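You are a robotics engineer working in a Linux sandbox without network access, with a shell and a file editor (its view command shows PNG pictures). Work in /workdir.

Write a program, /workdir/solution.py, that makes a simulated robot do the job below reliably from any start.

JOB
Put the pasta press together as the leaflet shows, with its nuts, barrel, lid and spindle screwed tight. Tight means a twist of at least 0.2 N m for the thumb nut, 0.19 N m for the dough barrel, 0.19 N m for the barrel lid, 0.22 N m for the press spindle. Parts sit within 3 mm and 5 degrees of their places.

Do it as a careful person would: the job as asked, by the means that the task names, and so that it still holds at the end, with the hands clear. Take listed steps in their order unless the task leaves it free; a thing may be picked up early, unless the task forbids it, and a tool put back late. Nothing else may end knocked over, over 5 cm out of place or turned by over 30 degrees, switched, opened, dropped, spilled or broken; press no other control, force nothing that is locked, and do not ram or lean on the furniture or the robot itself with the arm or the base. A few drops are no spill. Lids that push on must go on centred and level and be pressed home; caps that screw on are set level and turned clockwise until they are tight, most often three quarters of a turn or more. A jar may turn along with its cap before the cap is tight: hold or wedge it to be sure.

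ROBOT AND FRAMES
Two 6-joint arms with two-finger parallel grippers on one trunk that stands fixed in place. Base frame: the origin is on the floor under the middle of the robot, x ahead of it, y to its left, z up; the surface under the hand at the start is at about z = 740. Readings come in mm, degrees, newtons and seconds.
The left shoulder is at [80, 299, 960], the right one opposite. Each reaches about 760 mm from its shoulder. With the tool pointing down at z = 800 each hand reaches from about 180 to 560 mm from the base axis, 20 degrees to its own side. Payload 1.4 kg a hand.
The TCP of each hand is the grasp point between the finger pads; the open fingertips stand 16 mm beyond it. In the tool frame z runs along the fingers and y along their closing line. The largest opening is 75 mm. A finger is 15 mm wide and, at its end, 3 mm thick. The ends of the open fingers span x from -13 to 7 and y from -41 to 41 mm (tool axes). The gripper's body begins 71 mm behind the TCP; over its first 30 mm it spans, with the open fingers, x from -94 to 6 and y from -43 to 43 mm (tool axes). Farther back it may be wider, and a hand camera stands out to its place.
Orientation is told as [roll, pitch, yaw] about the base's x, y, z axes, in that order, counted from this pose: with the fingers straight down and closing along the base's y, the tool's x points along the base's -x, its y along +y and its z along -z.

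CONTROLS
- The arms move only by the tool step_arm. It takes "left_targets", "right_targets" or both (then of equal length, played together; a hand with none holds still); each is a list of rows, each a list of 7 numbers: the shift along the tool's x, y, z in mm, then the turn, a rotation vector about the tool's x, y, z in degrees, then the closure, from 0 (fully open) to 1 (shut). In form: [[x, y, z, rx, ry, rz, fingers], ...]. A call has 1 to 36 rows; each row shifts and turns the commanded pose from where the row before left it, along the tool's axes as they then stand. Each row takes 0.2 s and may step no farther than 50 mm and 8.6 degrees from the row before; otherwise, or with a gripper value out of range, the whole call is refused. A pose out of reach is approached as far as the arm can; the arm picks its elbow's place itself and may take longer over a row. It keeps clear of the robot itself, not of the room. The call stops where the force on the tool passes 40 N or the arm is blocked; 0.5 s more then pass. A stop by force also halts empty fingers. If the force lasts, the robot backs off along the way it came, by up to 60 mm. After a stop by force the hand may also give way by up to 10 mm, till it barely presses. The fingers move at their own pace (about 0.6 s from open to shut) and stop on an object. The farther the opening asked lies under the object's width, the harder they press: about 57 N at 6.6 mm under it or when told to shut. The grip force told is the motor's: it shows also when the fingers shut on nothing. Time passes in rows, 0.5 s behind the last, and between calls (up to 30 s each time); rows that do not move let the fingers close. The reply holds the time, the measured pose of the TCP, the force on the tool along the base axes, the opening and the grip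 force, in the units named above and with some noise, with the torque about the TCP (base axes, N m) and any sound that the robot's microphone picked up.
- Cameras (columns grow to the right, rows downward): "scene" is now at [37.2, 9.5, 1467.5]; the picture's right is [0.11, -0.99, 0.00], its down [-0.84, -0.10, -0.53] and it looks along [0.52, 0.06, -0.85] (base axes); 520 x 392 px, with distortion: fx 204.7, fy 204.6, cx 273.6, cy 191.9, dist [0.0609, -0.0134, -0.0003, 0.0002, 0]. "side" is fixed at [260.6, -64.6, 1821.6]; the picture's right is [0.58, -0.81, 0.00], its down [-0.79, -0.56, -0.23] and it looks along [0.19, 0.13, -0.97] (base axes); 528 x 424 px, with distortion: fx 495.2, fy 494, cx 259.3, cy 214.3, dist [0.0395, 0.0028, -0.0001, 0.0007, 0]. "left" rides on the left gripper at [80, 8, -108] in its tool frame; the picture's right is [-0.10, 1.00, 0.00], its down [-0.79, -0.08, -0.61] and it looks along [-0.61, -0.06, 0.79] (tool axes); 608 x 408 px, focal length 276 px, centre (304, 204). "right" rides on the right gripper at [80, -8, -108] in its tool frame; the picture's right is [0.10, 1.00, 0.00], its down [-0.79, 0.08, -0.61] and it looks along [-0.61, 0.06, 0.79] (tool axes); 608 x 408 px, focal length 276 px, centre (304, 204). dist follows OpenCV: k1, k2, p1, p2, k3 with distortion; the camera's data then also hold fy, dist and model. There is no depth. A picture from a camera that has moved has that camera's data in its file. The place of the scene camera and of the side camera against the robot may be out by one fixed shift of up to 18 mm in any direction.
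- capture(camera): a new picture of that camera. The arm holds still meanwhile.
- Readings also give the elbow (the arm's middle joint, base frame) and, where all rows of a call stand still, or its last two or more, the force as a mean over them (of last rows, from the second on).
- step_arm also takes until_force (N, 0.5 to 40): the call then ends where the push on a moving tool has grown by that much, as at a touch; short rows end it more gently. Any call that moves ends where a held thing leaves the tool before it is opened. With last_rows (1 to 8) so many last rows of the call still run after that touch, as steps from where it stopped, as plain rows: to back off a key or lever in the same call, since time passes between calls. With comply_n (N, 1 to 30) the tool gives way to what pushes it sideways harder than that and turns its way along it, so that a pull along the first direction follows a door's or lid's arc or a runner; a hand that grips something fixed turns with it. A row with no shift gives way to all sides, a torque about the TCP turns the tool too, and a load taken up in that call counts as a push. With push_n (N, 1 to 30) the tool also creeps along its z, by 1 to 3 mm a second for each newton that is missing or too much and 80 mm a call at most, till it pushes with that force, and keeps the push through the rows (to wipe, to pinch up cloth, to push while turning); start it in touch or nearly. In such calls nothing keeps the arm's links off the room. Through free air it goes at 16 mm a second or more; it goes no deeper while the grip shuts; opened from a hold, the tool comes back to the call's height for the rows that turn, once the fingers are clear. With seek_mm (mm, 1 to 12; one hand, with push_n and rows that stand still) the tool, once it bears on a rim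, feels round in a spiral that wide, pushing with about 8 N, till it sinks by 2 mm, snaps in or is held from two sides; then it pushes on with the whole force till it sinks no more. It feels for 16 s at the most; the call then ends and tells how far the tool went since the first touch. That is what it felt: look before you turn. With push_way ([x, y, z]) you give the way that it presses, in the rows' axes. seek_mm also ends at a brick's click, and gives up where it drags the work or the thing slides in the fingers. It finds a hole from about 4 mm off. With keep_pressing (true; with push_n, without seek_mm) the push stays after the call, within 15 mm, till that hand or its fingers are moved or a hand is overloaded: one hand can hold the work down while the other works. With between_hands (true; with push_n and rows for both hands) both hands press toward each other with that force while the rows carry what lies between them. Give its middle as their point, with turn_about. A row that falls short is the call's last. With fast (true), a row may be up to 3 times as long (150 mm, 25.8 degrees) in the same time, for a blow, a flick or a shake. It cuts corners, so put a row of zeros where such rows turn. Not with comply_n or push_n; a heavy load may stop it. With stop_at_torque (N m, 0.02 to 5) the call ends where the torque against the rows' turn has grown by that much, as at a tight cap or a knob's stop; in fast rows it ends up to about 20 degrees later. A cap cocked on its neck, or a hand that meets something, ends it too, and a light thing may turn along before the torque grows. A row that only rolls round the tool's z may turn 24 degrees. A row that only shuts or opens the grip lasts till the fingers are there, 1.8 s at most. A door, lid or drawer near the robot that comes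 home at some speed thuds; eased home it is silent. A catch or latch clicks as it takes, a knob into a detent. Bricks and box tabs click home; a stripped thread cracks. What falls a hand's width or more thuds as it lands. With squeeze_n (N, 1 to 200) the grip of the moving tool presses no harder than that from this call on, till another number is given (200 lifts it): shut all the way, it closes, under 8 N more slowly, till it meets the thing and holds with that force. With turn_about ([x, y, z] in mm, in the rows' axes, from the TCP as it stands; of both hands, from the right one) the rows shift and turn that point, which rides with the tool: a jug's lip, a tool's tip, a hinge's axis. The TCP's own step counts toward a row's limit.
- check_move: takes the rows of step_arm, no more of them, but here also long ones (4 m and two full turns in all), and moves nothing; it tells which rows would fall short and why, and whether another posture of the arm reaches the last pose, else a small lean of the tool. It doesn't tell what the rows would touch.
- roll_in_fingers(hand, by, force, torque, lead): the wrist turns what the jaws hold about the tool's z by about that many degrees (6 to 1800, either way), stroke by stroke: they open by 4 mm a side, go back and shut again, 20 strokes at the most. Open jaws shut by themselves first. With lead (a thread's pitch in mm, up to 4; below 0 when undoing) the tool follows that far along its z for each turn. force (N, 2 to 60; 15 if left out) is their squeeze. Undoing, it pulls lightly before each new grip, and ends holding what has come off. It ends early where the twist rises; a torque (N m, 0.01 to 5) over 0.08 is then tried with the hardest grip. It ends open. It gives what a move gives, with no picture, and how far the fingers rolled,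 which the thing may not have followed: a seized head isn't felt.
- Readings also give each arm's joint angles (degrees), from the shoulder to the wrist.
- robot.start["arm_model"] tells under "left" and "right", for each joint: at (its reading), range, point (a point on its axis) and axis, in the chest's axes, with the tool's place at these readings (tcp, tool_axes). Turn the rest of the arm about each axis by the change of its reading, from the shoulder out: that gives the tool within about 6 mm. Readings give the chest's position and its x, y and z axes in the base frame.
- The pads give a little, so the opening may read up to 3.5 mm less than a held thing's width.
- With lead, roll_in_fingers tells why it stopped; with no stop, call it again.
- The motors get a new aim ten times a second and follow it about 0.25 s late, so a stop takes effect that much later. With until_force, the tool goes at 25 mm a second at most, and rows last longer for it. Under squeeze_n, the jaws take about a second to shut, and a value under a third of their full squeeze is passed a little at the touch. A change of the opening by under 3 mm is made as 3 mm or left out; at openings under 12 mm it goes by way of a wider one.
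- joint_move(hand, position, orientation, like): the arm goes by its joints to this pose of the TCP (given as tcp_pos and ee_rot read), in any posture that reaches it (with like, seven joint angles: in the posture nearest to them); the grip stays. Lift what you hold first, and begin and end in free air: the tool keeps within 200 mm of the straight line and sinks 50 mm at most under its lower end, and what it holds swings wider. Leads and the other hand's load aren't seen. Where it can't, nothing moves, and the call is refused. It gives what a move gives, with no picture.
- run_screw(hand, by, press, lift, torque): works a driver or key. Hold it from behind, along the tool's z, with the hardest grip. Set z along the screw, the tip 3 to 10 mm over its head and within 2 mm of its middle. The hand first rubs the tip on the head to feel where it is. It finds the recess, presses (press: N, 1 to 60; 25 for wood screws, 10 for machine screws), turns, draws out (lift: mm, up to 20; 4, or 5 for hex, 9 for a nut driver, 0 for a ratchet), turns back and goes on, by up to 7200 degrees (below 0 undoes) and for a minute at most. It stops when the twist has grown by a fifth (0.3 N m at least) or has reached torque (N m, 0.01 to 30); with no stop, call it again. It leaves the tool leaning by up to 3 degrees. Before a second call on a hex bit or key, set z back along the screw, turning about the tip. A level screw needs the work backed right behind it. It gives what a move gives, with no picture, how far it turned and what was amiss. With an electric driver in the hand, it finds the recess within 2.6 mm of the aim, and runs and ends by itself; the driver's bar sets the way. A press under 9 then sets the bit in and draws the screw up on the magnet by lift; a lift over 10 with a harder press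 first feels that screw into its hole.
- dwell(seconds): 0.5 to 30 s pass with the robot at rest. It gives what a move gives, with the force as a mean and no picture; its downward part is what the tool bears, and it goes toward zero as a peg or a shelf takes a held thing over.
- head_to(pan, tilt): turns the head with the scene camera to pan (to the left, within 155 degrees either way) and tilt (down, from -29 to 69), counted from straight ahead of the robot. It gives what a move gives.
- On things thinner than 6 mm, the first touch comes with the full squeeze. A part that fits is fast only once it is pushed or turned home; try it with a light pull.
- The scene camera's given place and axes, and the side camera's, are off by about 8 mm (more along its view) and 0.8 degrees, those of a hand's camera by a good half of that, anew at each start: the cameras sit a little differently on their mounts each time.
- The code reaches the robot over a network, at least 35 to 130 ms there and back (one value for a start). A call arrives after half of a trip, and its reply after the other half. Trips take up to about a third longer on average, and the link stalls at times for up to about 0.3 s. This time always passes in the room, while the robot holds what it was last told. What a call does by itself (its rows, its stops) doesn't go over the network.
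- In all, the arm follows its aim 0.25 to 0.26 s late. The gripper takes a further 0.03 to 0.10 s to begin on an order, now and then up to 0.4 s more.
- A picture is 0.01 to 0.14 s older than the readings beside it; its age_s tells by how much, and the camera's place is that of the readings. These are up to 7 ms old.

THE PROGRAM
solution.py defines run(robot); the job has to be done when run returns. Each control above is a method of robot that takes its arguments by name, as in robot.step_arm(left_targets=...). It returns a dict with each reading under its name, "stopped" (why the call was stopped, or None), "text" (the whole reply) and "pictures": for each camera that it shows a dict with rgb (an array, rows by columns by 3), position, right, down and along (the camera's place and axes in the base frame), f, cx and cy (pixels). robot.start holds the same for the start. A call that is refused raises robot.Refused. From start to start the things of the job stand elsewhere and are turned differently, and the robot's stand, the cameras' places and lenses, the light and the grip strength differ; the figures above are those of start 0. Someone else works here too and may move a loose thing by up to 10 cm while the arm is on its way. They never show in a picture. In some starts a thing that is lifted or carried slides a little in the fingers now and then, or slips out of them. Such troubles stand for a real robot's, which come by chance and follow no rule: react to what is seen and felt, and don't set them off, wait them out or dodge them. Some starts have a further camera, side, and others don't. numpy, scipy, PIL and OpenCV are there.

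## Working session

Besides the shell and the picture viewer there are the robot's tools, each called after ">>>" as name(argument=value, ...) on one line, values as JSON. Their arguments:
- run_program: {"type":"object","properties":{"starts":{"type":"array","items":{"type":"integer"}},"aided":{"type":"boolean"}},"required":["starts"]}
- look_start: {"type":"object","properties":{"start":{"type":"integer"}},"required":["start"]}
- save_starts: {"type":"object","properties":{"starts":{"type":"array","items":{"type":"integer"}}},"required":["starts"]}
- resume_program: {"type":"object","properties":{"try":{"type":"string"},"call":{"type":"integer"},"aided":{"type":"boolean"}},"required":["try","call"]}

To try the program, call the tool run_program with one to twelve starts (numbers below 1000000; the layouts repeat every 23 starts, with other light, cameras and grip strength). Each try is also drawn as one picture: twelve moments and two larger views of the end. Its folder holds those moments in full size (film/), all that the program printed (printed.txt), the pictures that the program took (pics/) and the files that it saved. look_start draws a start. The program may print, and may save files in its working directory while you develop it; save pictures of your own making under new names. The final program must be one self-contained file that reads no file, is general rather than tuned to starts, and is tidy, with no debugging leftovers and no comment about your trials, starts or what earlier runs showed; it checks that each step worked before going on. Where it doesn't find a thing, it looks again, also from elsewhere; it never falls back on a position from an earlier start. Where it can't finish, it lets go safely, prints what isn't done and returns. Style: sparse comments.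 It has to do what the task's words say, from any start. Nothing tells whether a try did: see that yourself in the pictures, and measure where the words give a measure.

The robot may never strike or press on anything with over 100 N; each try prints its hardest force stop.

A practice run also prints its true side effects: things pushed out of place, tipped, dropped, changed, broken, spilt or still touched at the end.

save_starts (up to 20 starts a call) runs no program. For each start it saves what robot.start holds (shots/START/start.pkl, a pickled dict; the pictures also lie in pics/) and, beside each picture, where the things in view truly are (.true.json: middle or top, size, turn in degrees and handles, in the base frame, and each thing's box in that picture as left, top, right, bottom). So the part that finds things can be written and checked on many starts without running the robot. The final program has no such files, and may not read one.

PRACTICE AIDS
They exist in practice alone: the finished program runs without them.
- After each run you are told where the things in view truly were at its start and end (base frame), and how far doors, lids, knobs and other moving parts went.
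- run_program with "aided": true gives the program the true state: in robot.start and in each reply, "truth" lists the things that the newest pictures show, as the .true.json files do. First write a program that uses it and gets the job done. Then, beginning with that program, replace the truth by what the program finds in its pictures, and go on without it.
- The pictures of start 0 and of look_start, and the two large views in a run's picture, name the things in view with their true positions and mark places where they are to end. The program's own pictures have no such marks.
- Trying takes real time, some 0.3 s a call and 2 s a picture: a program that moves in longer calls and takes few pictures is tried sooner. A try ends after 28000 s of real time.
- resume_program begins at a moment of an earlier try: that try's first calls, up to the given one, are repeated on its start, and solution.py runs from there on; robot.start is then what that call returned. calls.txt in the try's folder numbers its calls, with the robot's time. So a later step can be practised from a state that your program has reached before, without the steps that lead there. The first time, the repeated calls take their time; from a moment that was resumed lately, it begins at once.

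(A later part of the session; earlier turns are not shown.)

View /workdir/runs/056_start257/film.png

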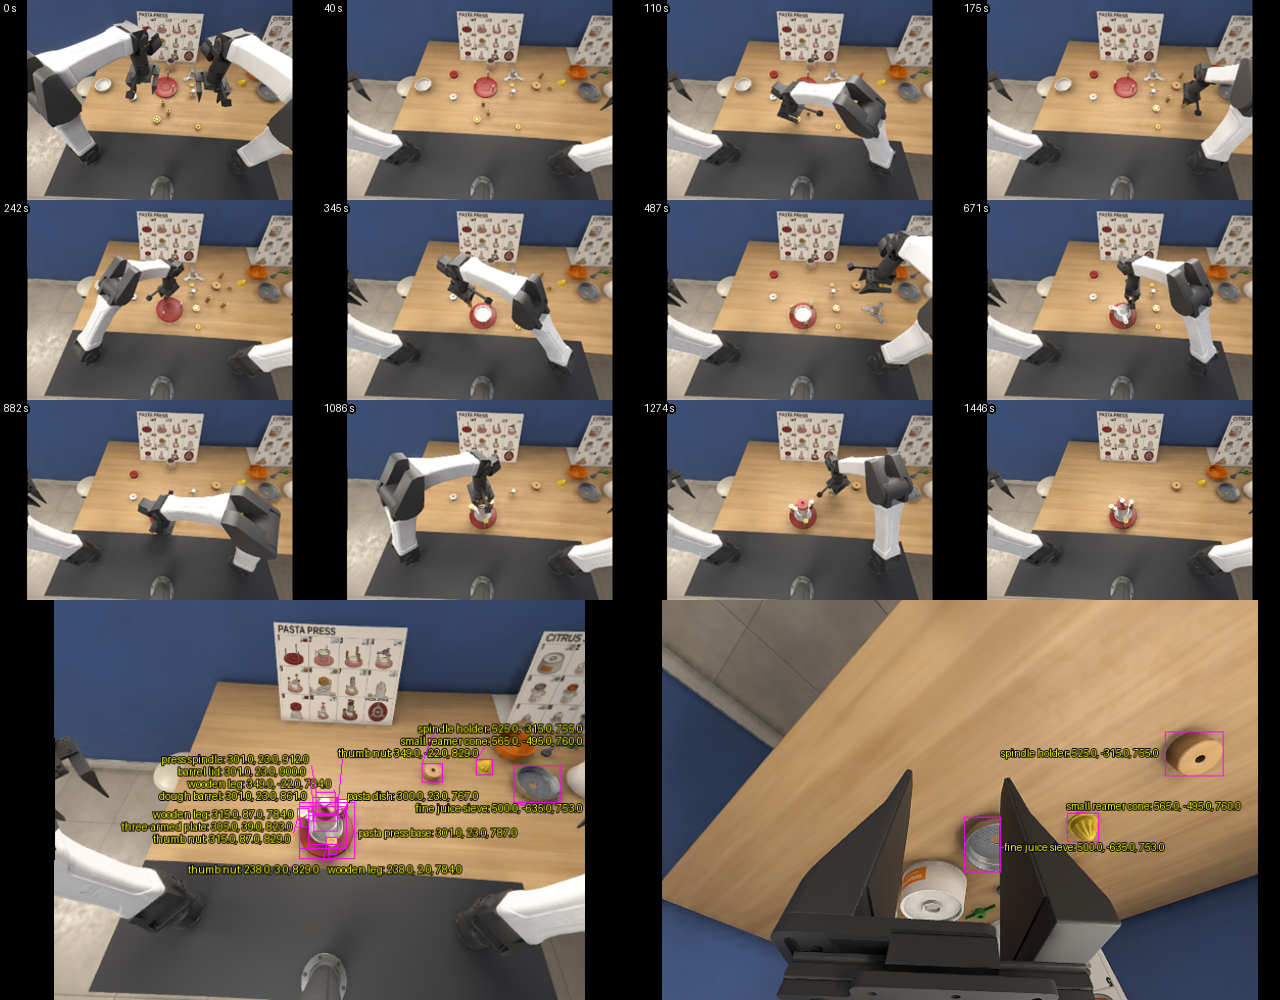

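```bash
cd /workdir; cat > /tmp/m.py <<'EOF'
import cv2, glob, numpy as np, sys
run=sys.argv[1]; ids=list(map(int,sys.argv[2:]))
ims=[]
for i in ids:
    f=glob.glob(f'runs/{run}/pics/{i:03d}_*.png')[0]
    im=cv2.imread(f); cv2.putText(im,str(i),(8,24),0,.8,(0,255,255),2); ims.append(im)
while len(ims)%3: ims.append(np.zeros_like(ims[0]))
cv2.imwrite('/tmp/a.png',np.vstack([np.hstack(ims[i:i+3]) for i in range(0,len(ims),3)]))
EOF
ls runs/056_start257/pics/*.png | xargs -n1 basename | tail -55 | tr '\n' ' '; echo; tail -150 runs/056_start257/calls.txt | grep capture | tr '\n' ';'
```

```text
612_left.png 615_left.png 620_left.png 626_left.png 628_left.png 639_left.png 641_left.png 643_left.png 646_left.png 651_left.png 653_left.png 655_left.png 661_left.png 665_left.png 667_left.png 681_left.png 683_left.png 686_left.png 688_left.png 691_left.png 693_left.png 695_left.png 699_left.png 707_left.png 709_left.png 711_left.png 713_left.png 716_left.png 718_left.png 724_left.png 726_left.png 728_left.png 730_left.png 740_left.png 743_left.png 745_left.png 748_left.png 751_left.png 753_left.png 764_left.png 768_right.png 770_right.png 774_right.png 780_right.png 782_right.png 784_right.png 790_right.png 797_right.png 799_right.png 801_right.png 804_right.png 814_right.png 823_right.png 833_right.png 842_right.png 
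637 1149.0 s capture;639 1152.6 s capture;641 1154.2 s capture;645 1157.5 s capture;653 1167.6 s capture;655 1173.0 s capture;657 1174.3 s capture;659 1176.0 s capture;662 1179.2 s capture;664 1181.8 s capture;670 1188.6 s capture;672 1191.4 s capture;674 1192.7 s capture;676 1194.5 s capture;686 1204.7 s capture;688 1210.2 s capture;690 1211.6 s capture;693 1214.1 s capture;696 1219.6 s capture;698 1224.1 s capture;709 1255.3 s capture;713 1269.4 s capture;715 1271.1 s capture;718 1274.0 s capture;724 1280.5 s capture;726 1285.6 s capture;728 1287.3 s capture;734 1292.6 s capture;741 1301.2 s capture;743 1304.4 s capture;745 1306.1 s capture;748 1308.8 s capture;757 1343.8 s capture;766 1380.5 s capture;775 1425.8 s capture;784 1438.9 s capture;
```

```bash
cd /workdir; python /tmp/m.py 056_start257 686 693 699 707 711 716 718 740 842
```

```text
(no output)
```

View /tmp/a.png

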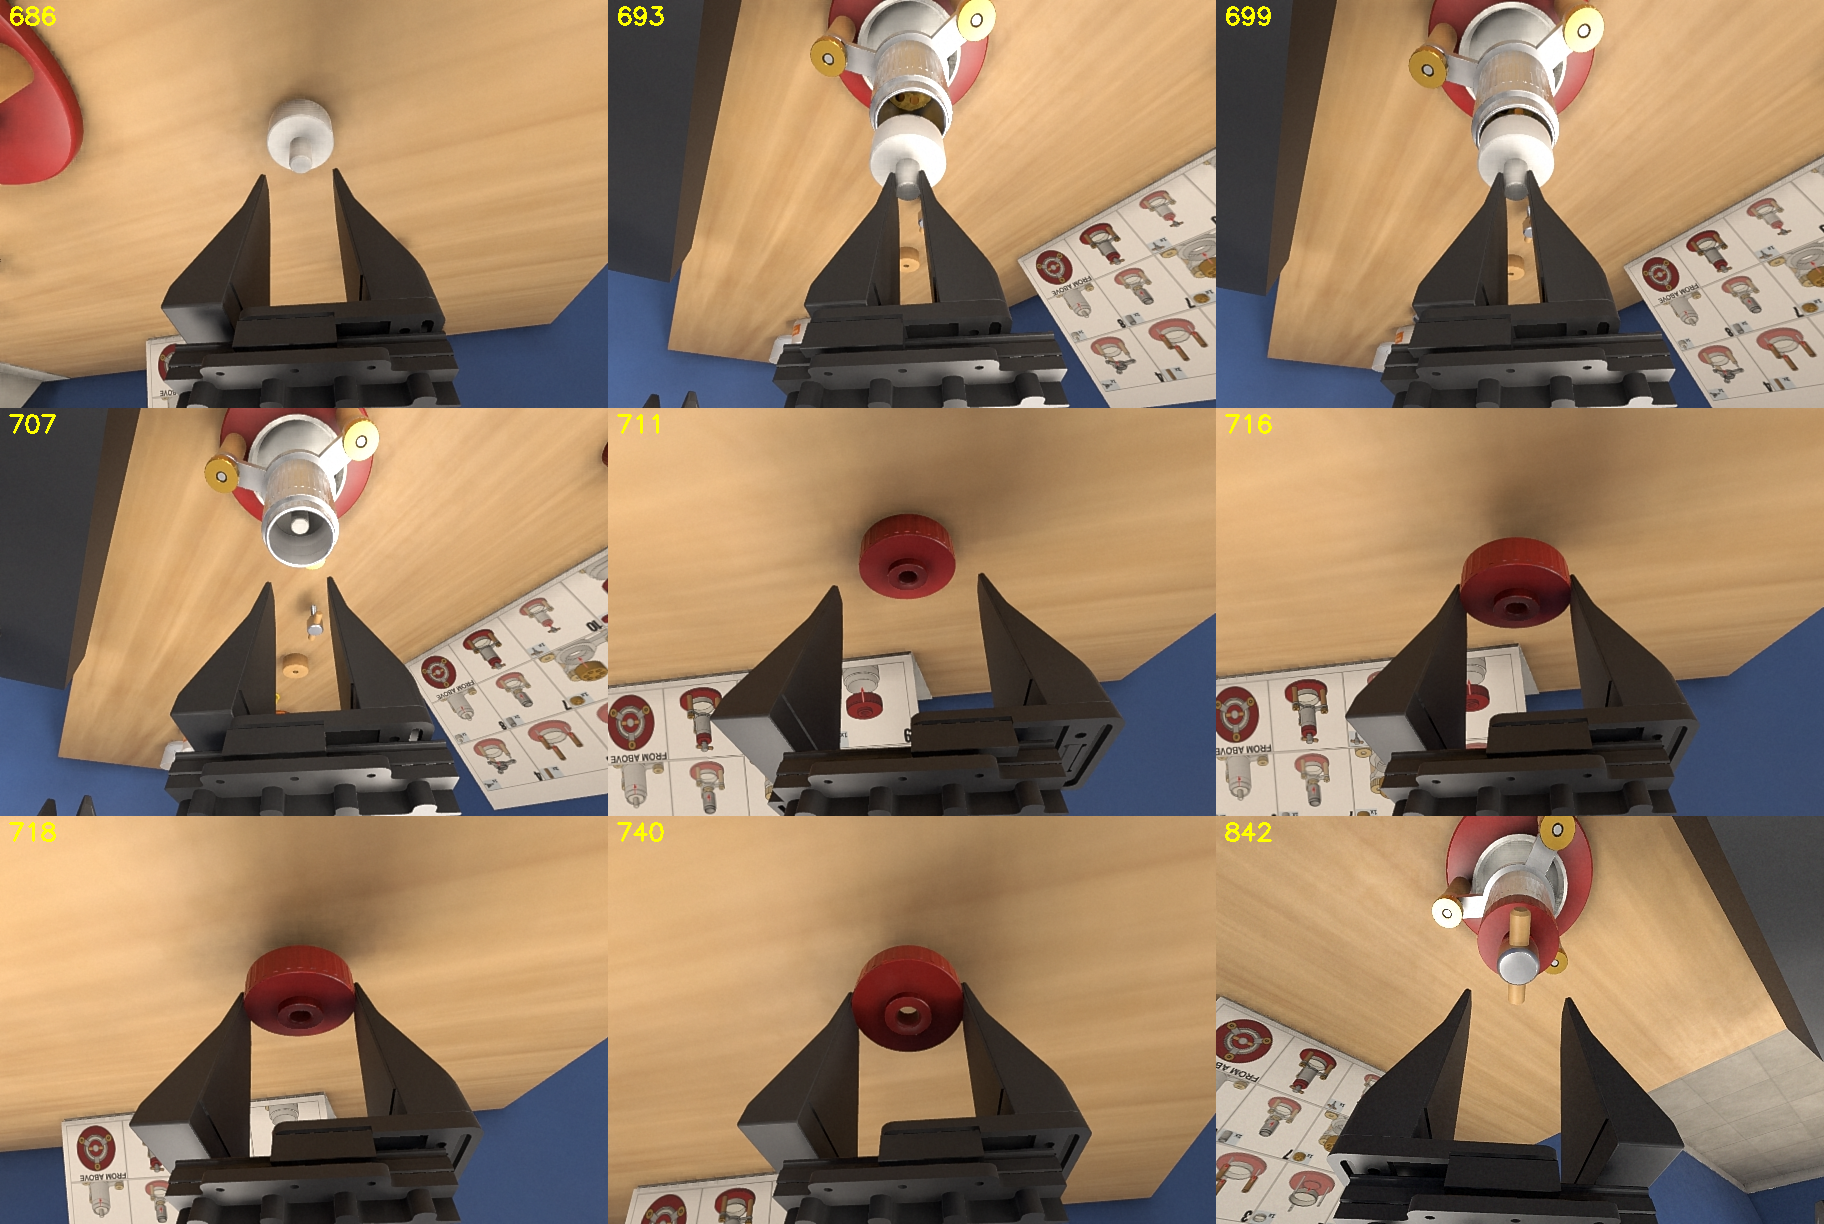

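```bash
cd /workdir/runs/056_start252; cat printed.txt | head; awk '{print $1,$2,$4}' calls.txt | grep -n joint_move | tr '\n' ';' | cut -c1-1500; echo; ls pics/*.png | xargs -n1 basename | tr '\n' ' '; grep -vE "^[0-9]+ [0-9.]+ s (step_arm|capture|joint_move)$" calls.txt | head
```

```text
Setback: the left arm was stopped
Setback: the nut is not seen in the fingers
Setback: the nut is not seen in the fingers
The pasta press is put together.
1:1 0.8 joint_move;3:3 4.7 joint_move;5:5 8.3 joint_move;27:27 41.8 joint_move;49:49 105.9 joint_move;73:73 141.0 joint_move;105:105 188.0 joint_move;154:154 270.8 joint_move;326:326 554.5 joint_move;384:384 691.1 joint_move;394:394 707.6 joint_move;426:426 757.3 joint_move;427:427 758.1 joint_move;455:455 804.0 joint_move;485:485 852.2 joint_move;522:522 922.2 joint_move;544:544 957.6 joint_move;611:611 1116.3 joint_move;682:682 1223.8 joint_move;756:756 1339.2 joint_move;763:763 1352.9 joint_move;840:840 1531.6 joint_move;848:848 1540.0 joint_move;855:855 1547.0 joint_move;

000_left.png 000_right.png 000_scene.png 000_side.png 008_left.png 011_left.png 013_left.png 016_left.png 018_left.png 021_left.png 023_left.png 026_left.png 028_left.png 031_left.png 035_right.png 038_right.png 040_right.png 043_right.png 045_right.png 048_right.png 050_right.png 053_right.png 055_right.png 058_right.png 064_left.png 066_left.png 072_left.png 077_left.png 080_left.png 087_left.png 092_right.png 094_right.png 096_right.png 121_right.png 123_right.png 128_left.png 130_left.png 134_left.png 147_left.png 149_left.png 153_left.png 155_left.png 158_left.png 161_left.png 164_left.png 166_left.png 171_left.png 178_left.png 183_right.png 185_right.png 188_right.png 193_right.png 195_right.png 198_right.png 200_right.png 212_right.png 214_right.png 216_right.png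 222_right.png 227_right.png 229_right.png 231_right.png 236_right.png 249_right.png 251_right.png 253_right.png 257_right.png 261_right.png 263_right.png 265_right.png 267_right.png 280_right.png 282_right.png 284_right.png 286_right.png 291_right.png 293_right.png 295_right.png 301_right.png 310_right.png 312_right.png 314_right.png 316_right.png 323_right.png 326_right.png 328_right.png 331_right.png 338_right.png 340_right.png 351_right.png 361_right.png 374_right.png 376_right.png 378_right.png 380_right.png 383_right.png 385_right.png 387_right.png 394_right.png 400_right.png 402_right.png 413_right.png 423_right.png 436_right.png 440_left.png 442_left.png 446_left.png 449_left.png 452_left.png 461_left.png 463_left.png 465_left.png 475_left.png 478_left.png 480_left.png 482_left.png 484_left.png 486_left.png 488_left.png 490_left.png 494_left.png 500_left.png 507_left.png 509_left.png 511_left.png 513_left.png 515_left.png 517_left.png 519_left.png 521_left.png 525_left.png 531_left.png 538_left.png 540_left.png 542_left.png 544_left.png 546_left.png 548_left.png 550_left.png 552_left.png 554_left.png 556_left.png 559_left.png 561_left.png 563_left.png 565_left.png 567_left.png 569_left.png 573_right.png 575_right.png 577_right.png 579_right.png 581_right.png 583_right.png 585_right.png 587_right.png 589_right.png 592_right.png 596_left.png 598_left.png 602_left.png 607_left.png 609_left.png 616_left.png 618_left.png 620_left.png 623_left.png 626_left.png 629_left.png 631_left.png 635_left.png 638_left.png 640_left.png 649_left.png 659_left.png 673_left.png 675_left.png 677_left.png 681_left.png 684_left.png 686_left.png 688_left.png 694_left.png 700_left.png 702_left.png 704_left.png 707_left.png 713_left.png 715_left.png 718_left.png 725_left.png 728_left.png 730_left.png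 742_left.png 744_left.png 746_left.png 755_left.png 760_left.png 762_left.png 764_left.png 768_left.png 776_left.png 778_left.png 780_left.png 782_left.png 785_left.png 787_left.png 789_left.png 794_left.png 804_left.png 806_left.png 817_left.png 821_right.png 823_right.png 828_right.png 832_right.png 834_right.png 836_right.png 845_right.png 852_right.png 854_right.png 856_right.png 860_right.png 875_right.png 887_right.png 896_right.png 913_right.png 
```

View /workdir/runs/056_start252/film.png

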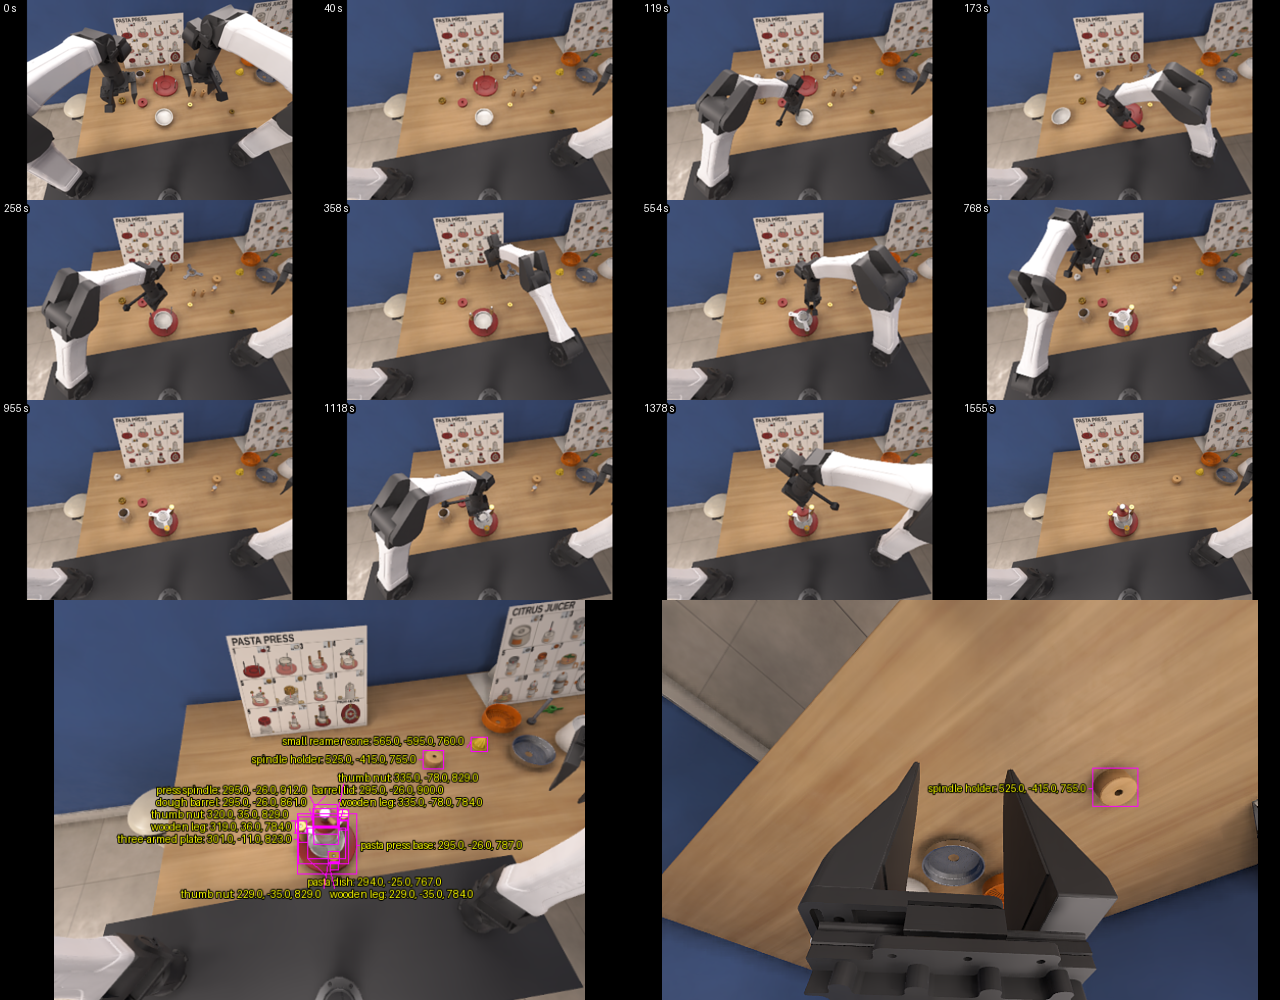

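```bash
cd /workdir; sed -n 415,460p runs/056_start252/calls.txt | tr '\n' ';'; python /tmp/m.py 056_start252 463 465 475 478 480 490 494 500 507 521 525 531
```

```text
415 740.0 s step_arm;416 740.0 s capture;417 745.8 s step_arm;418 745.8 s capture;419 747.4 s step_arm;420 747.4 s capture;421 749.3 s step_arm;422 751.3 s step_arm;423 752.4 s step_arm;424 754.8 s step_arm;425 756.5 s step_arm;426 757.3 s joint_move;427 758.1 s joint_move;428 760.3 s step_arm;429 764.1 s step_arm;430 764.2 s capture;431 768.4 s step_arm;432 768.4 s capture;433 771.7 s step_arm;434 771.8 s capture;435 777.1 s step_arm;436 777.2 s capture;437 780.0 s step_arm;438 780.1 s capture;439 784.5 s step_arm;440 784.6 s capture;441 790.2 s step_arm;442 790.2 s capture;443 791.7 s step_arm;444 791.8 s capture;445 792.8 s step_arm;446 794.9 s step_arm;447 795.9 s step_arm;448 796.0 s capture;449 798.0 s step_arm;450 799.0 s step_arm;451 800.0 s step_arm;452 801.7 s step_arm;453 803.1 s step_arm;454 803.2 s capture;455 804.0 s joint_move;456 804.9 s step_arm;457 806.3 s step_arm;458 808.5 s step_arm;459 812.1 s step_arm;460 812.2 s capture;
```

View /tmp/a.png

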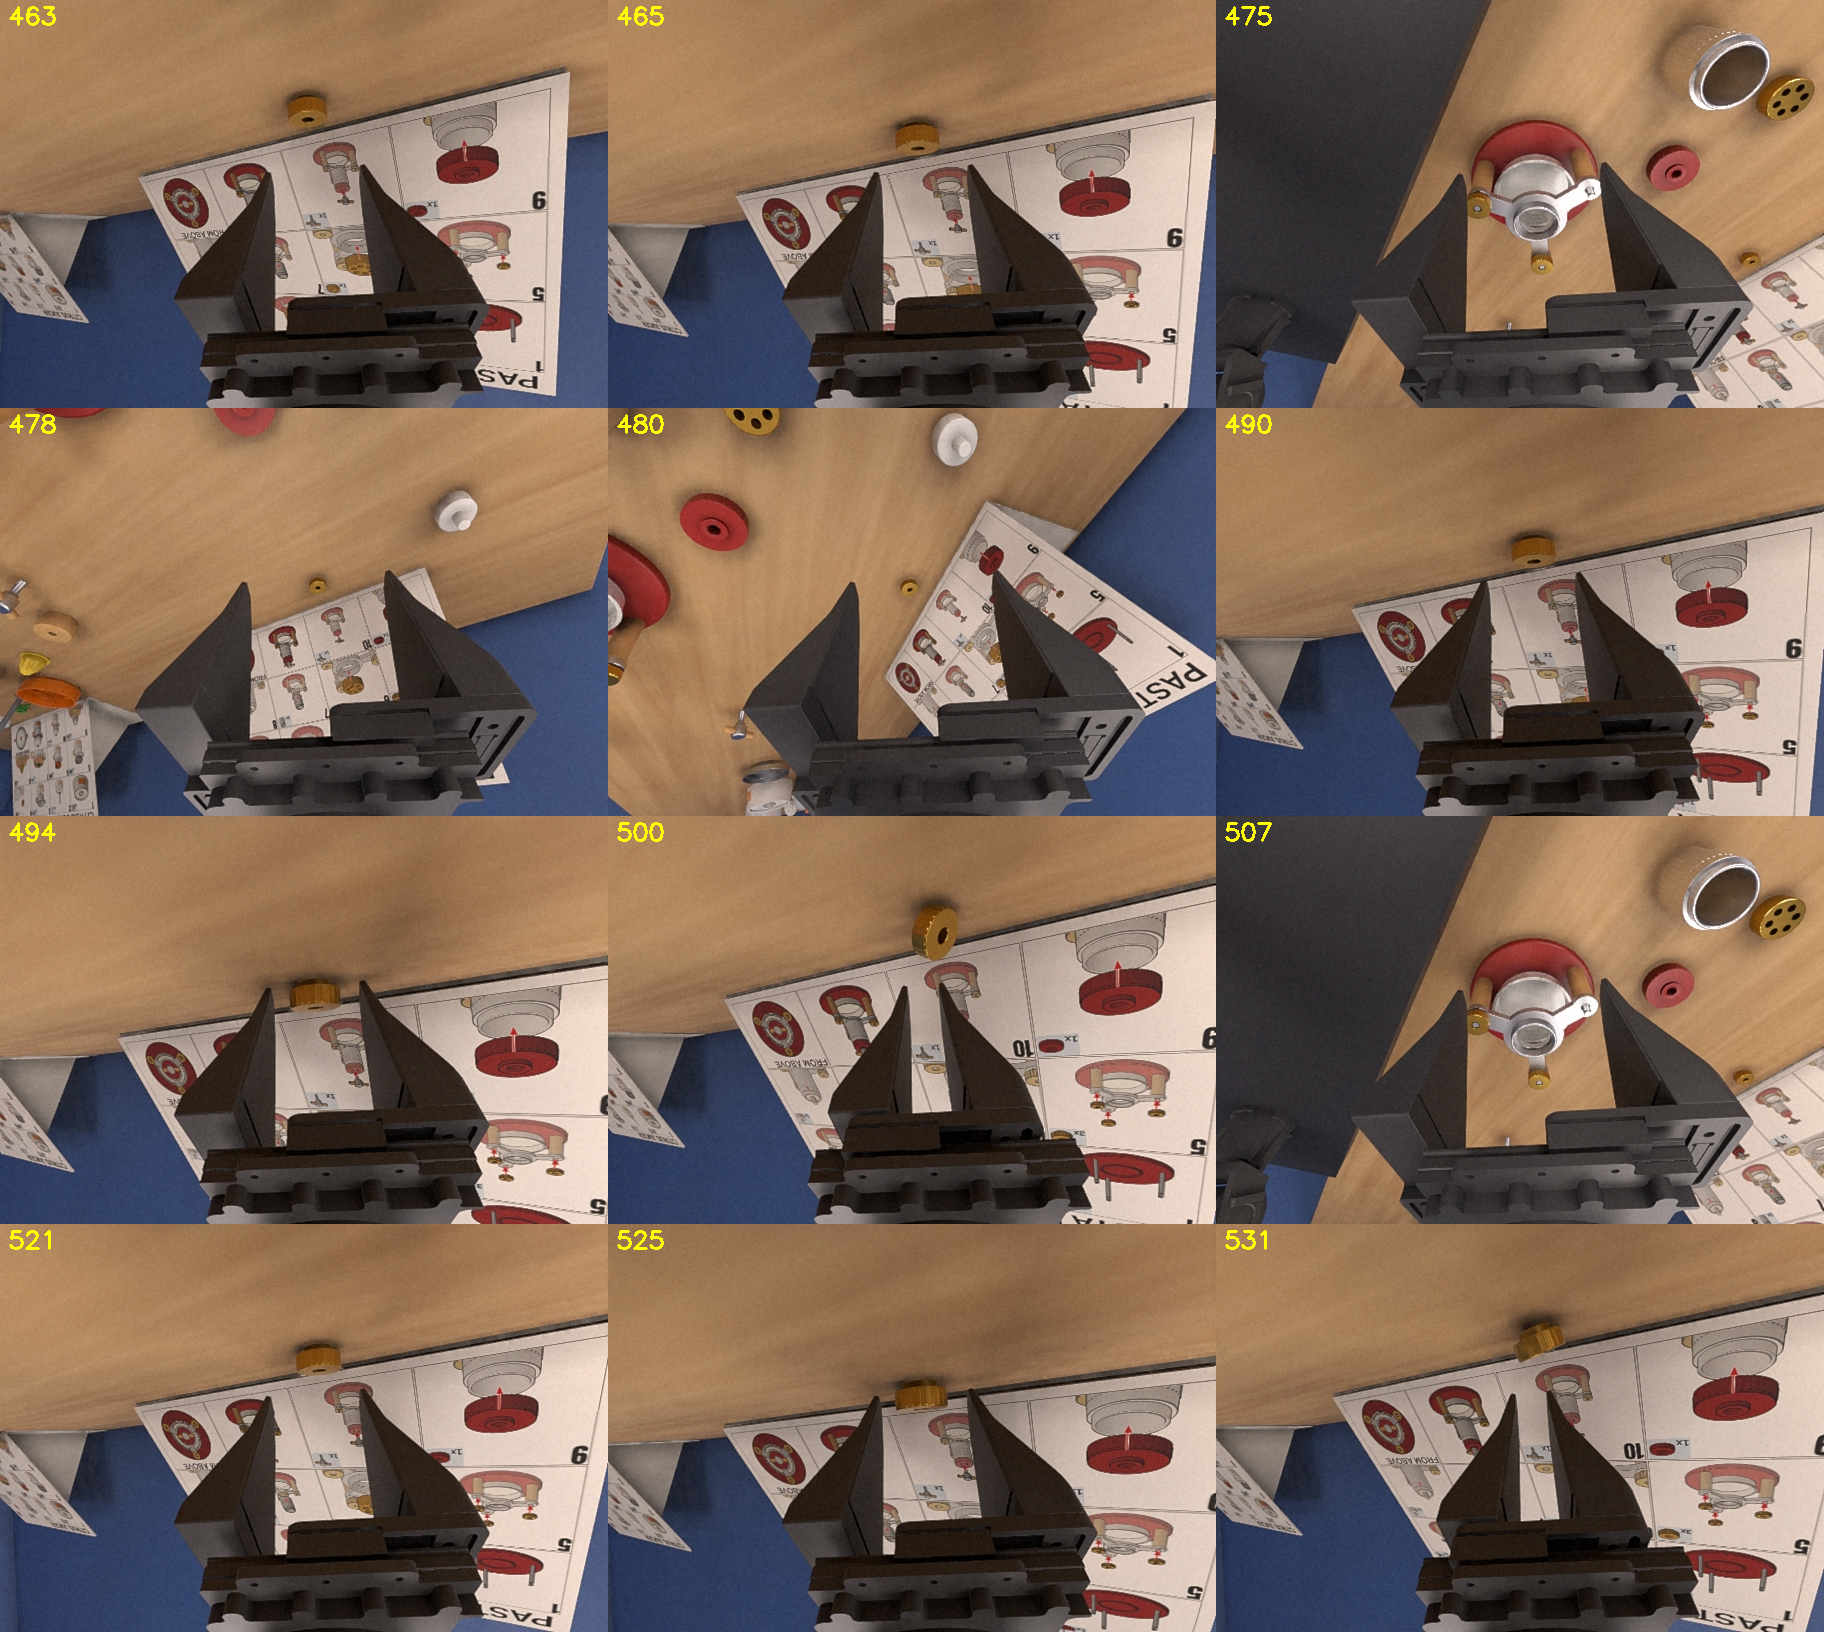

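```bash
cd /workdir; cmp solution.py runs/056_start258/solution.py && echo "same as tried"; grep -nE "^(import|from) " solution.py; grep -nE "open\(|pickle|truth|imwrite|np\.load|TRACE|debug" solution.py; grep -n "#" solution.py | grep -v -- "-----" | cut -c1-190 | grep -iE "start [0-9]|run |trial|tried|earlier" ; grep -c "#" solution.py; grep -n "print(" solution.py; sed -n 1,14p solution.py
```

```text
same as tried
2:from collections import namedtuple
3:from functools import cache
4:from itertools import islice, product
6:import cv2
7:import numpy as np
8:from numpy.linalg import norm
9:from scipy.optimize import least_squares
10:from scipy.spatial.transform import Rotation
39
2212:                print("Setback:", setback)
2233:                print("Setback:", setback)
2241:        print("Stopping:", setback)
2245:        print("Not done: " + ", ".join(left) if left else "The pasta press is put together.")
"""Assembles the pasta press with the two arms, guided by the hand cameras. Units: mm, degrees."""
from collections import namedtuple
from functools import cache
from itertools import islice, product

import cv2
import numpy as np
from numpy.linalg import norm
from scipy.optimize import least_squares
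from scipy.spatial.transform import Rotation

TABLE = 740.0
SIDES = {"left": 1, "right": -1}
UP = np.array([0.0, 0.0, 1.0])
```

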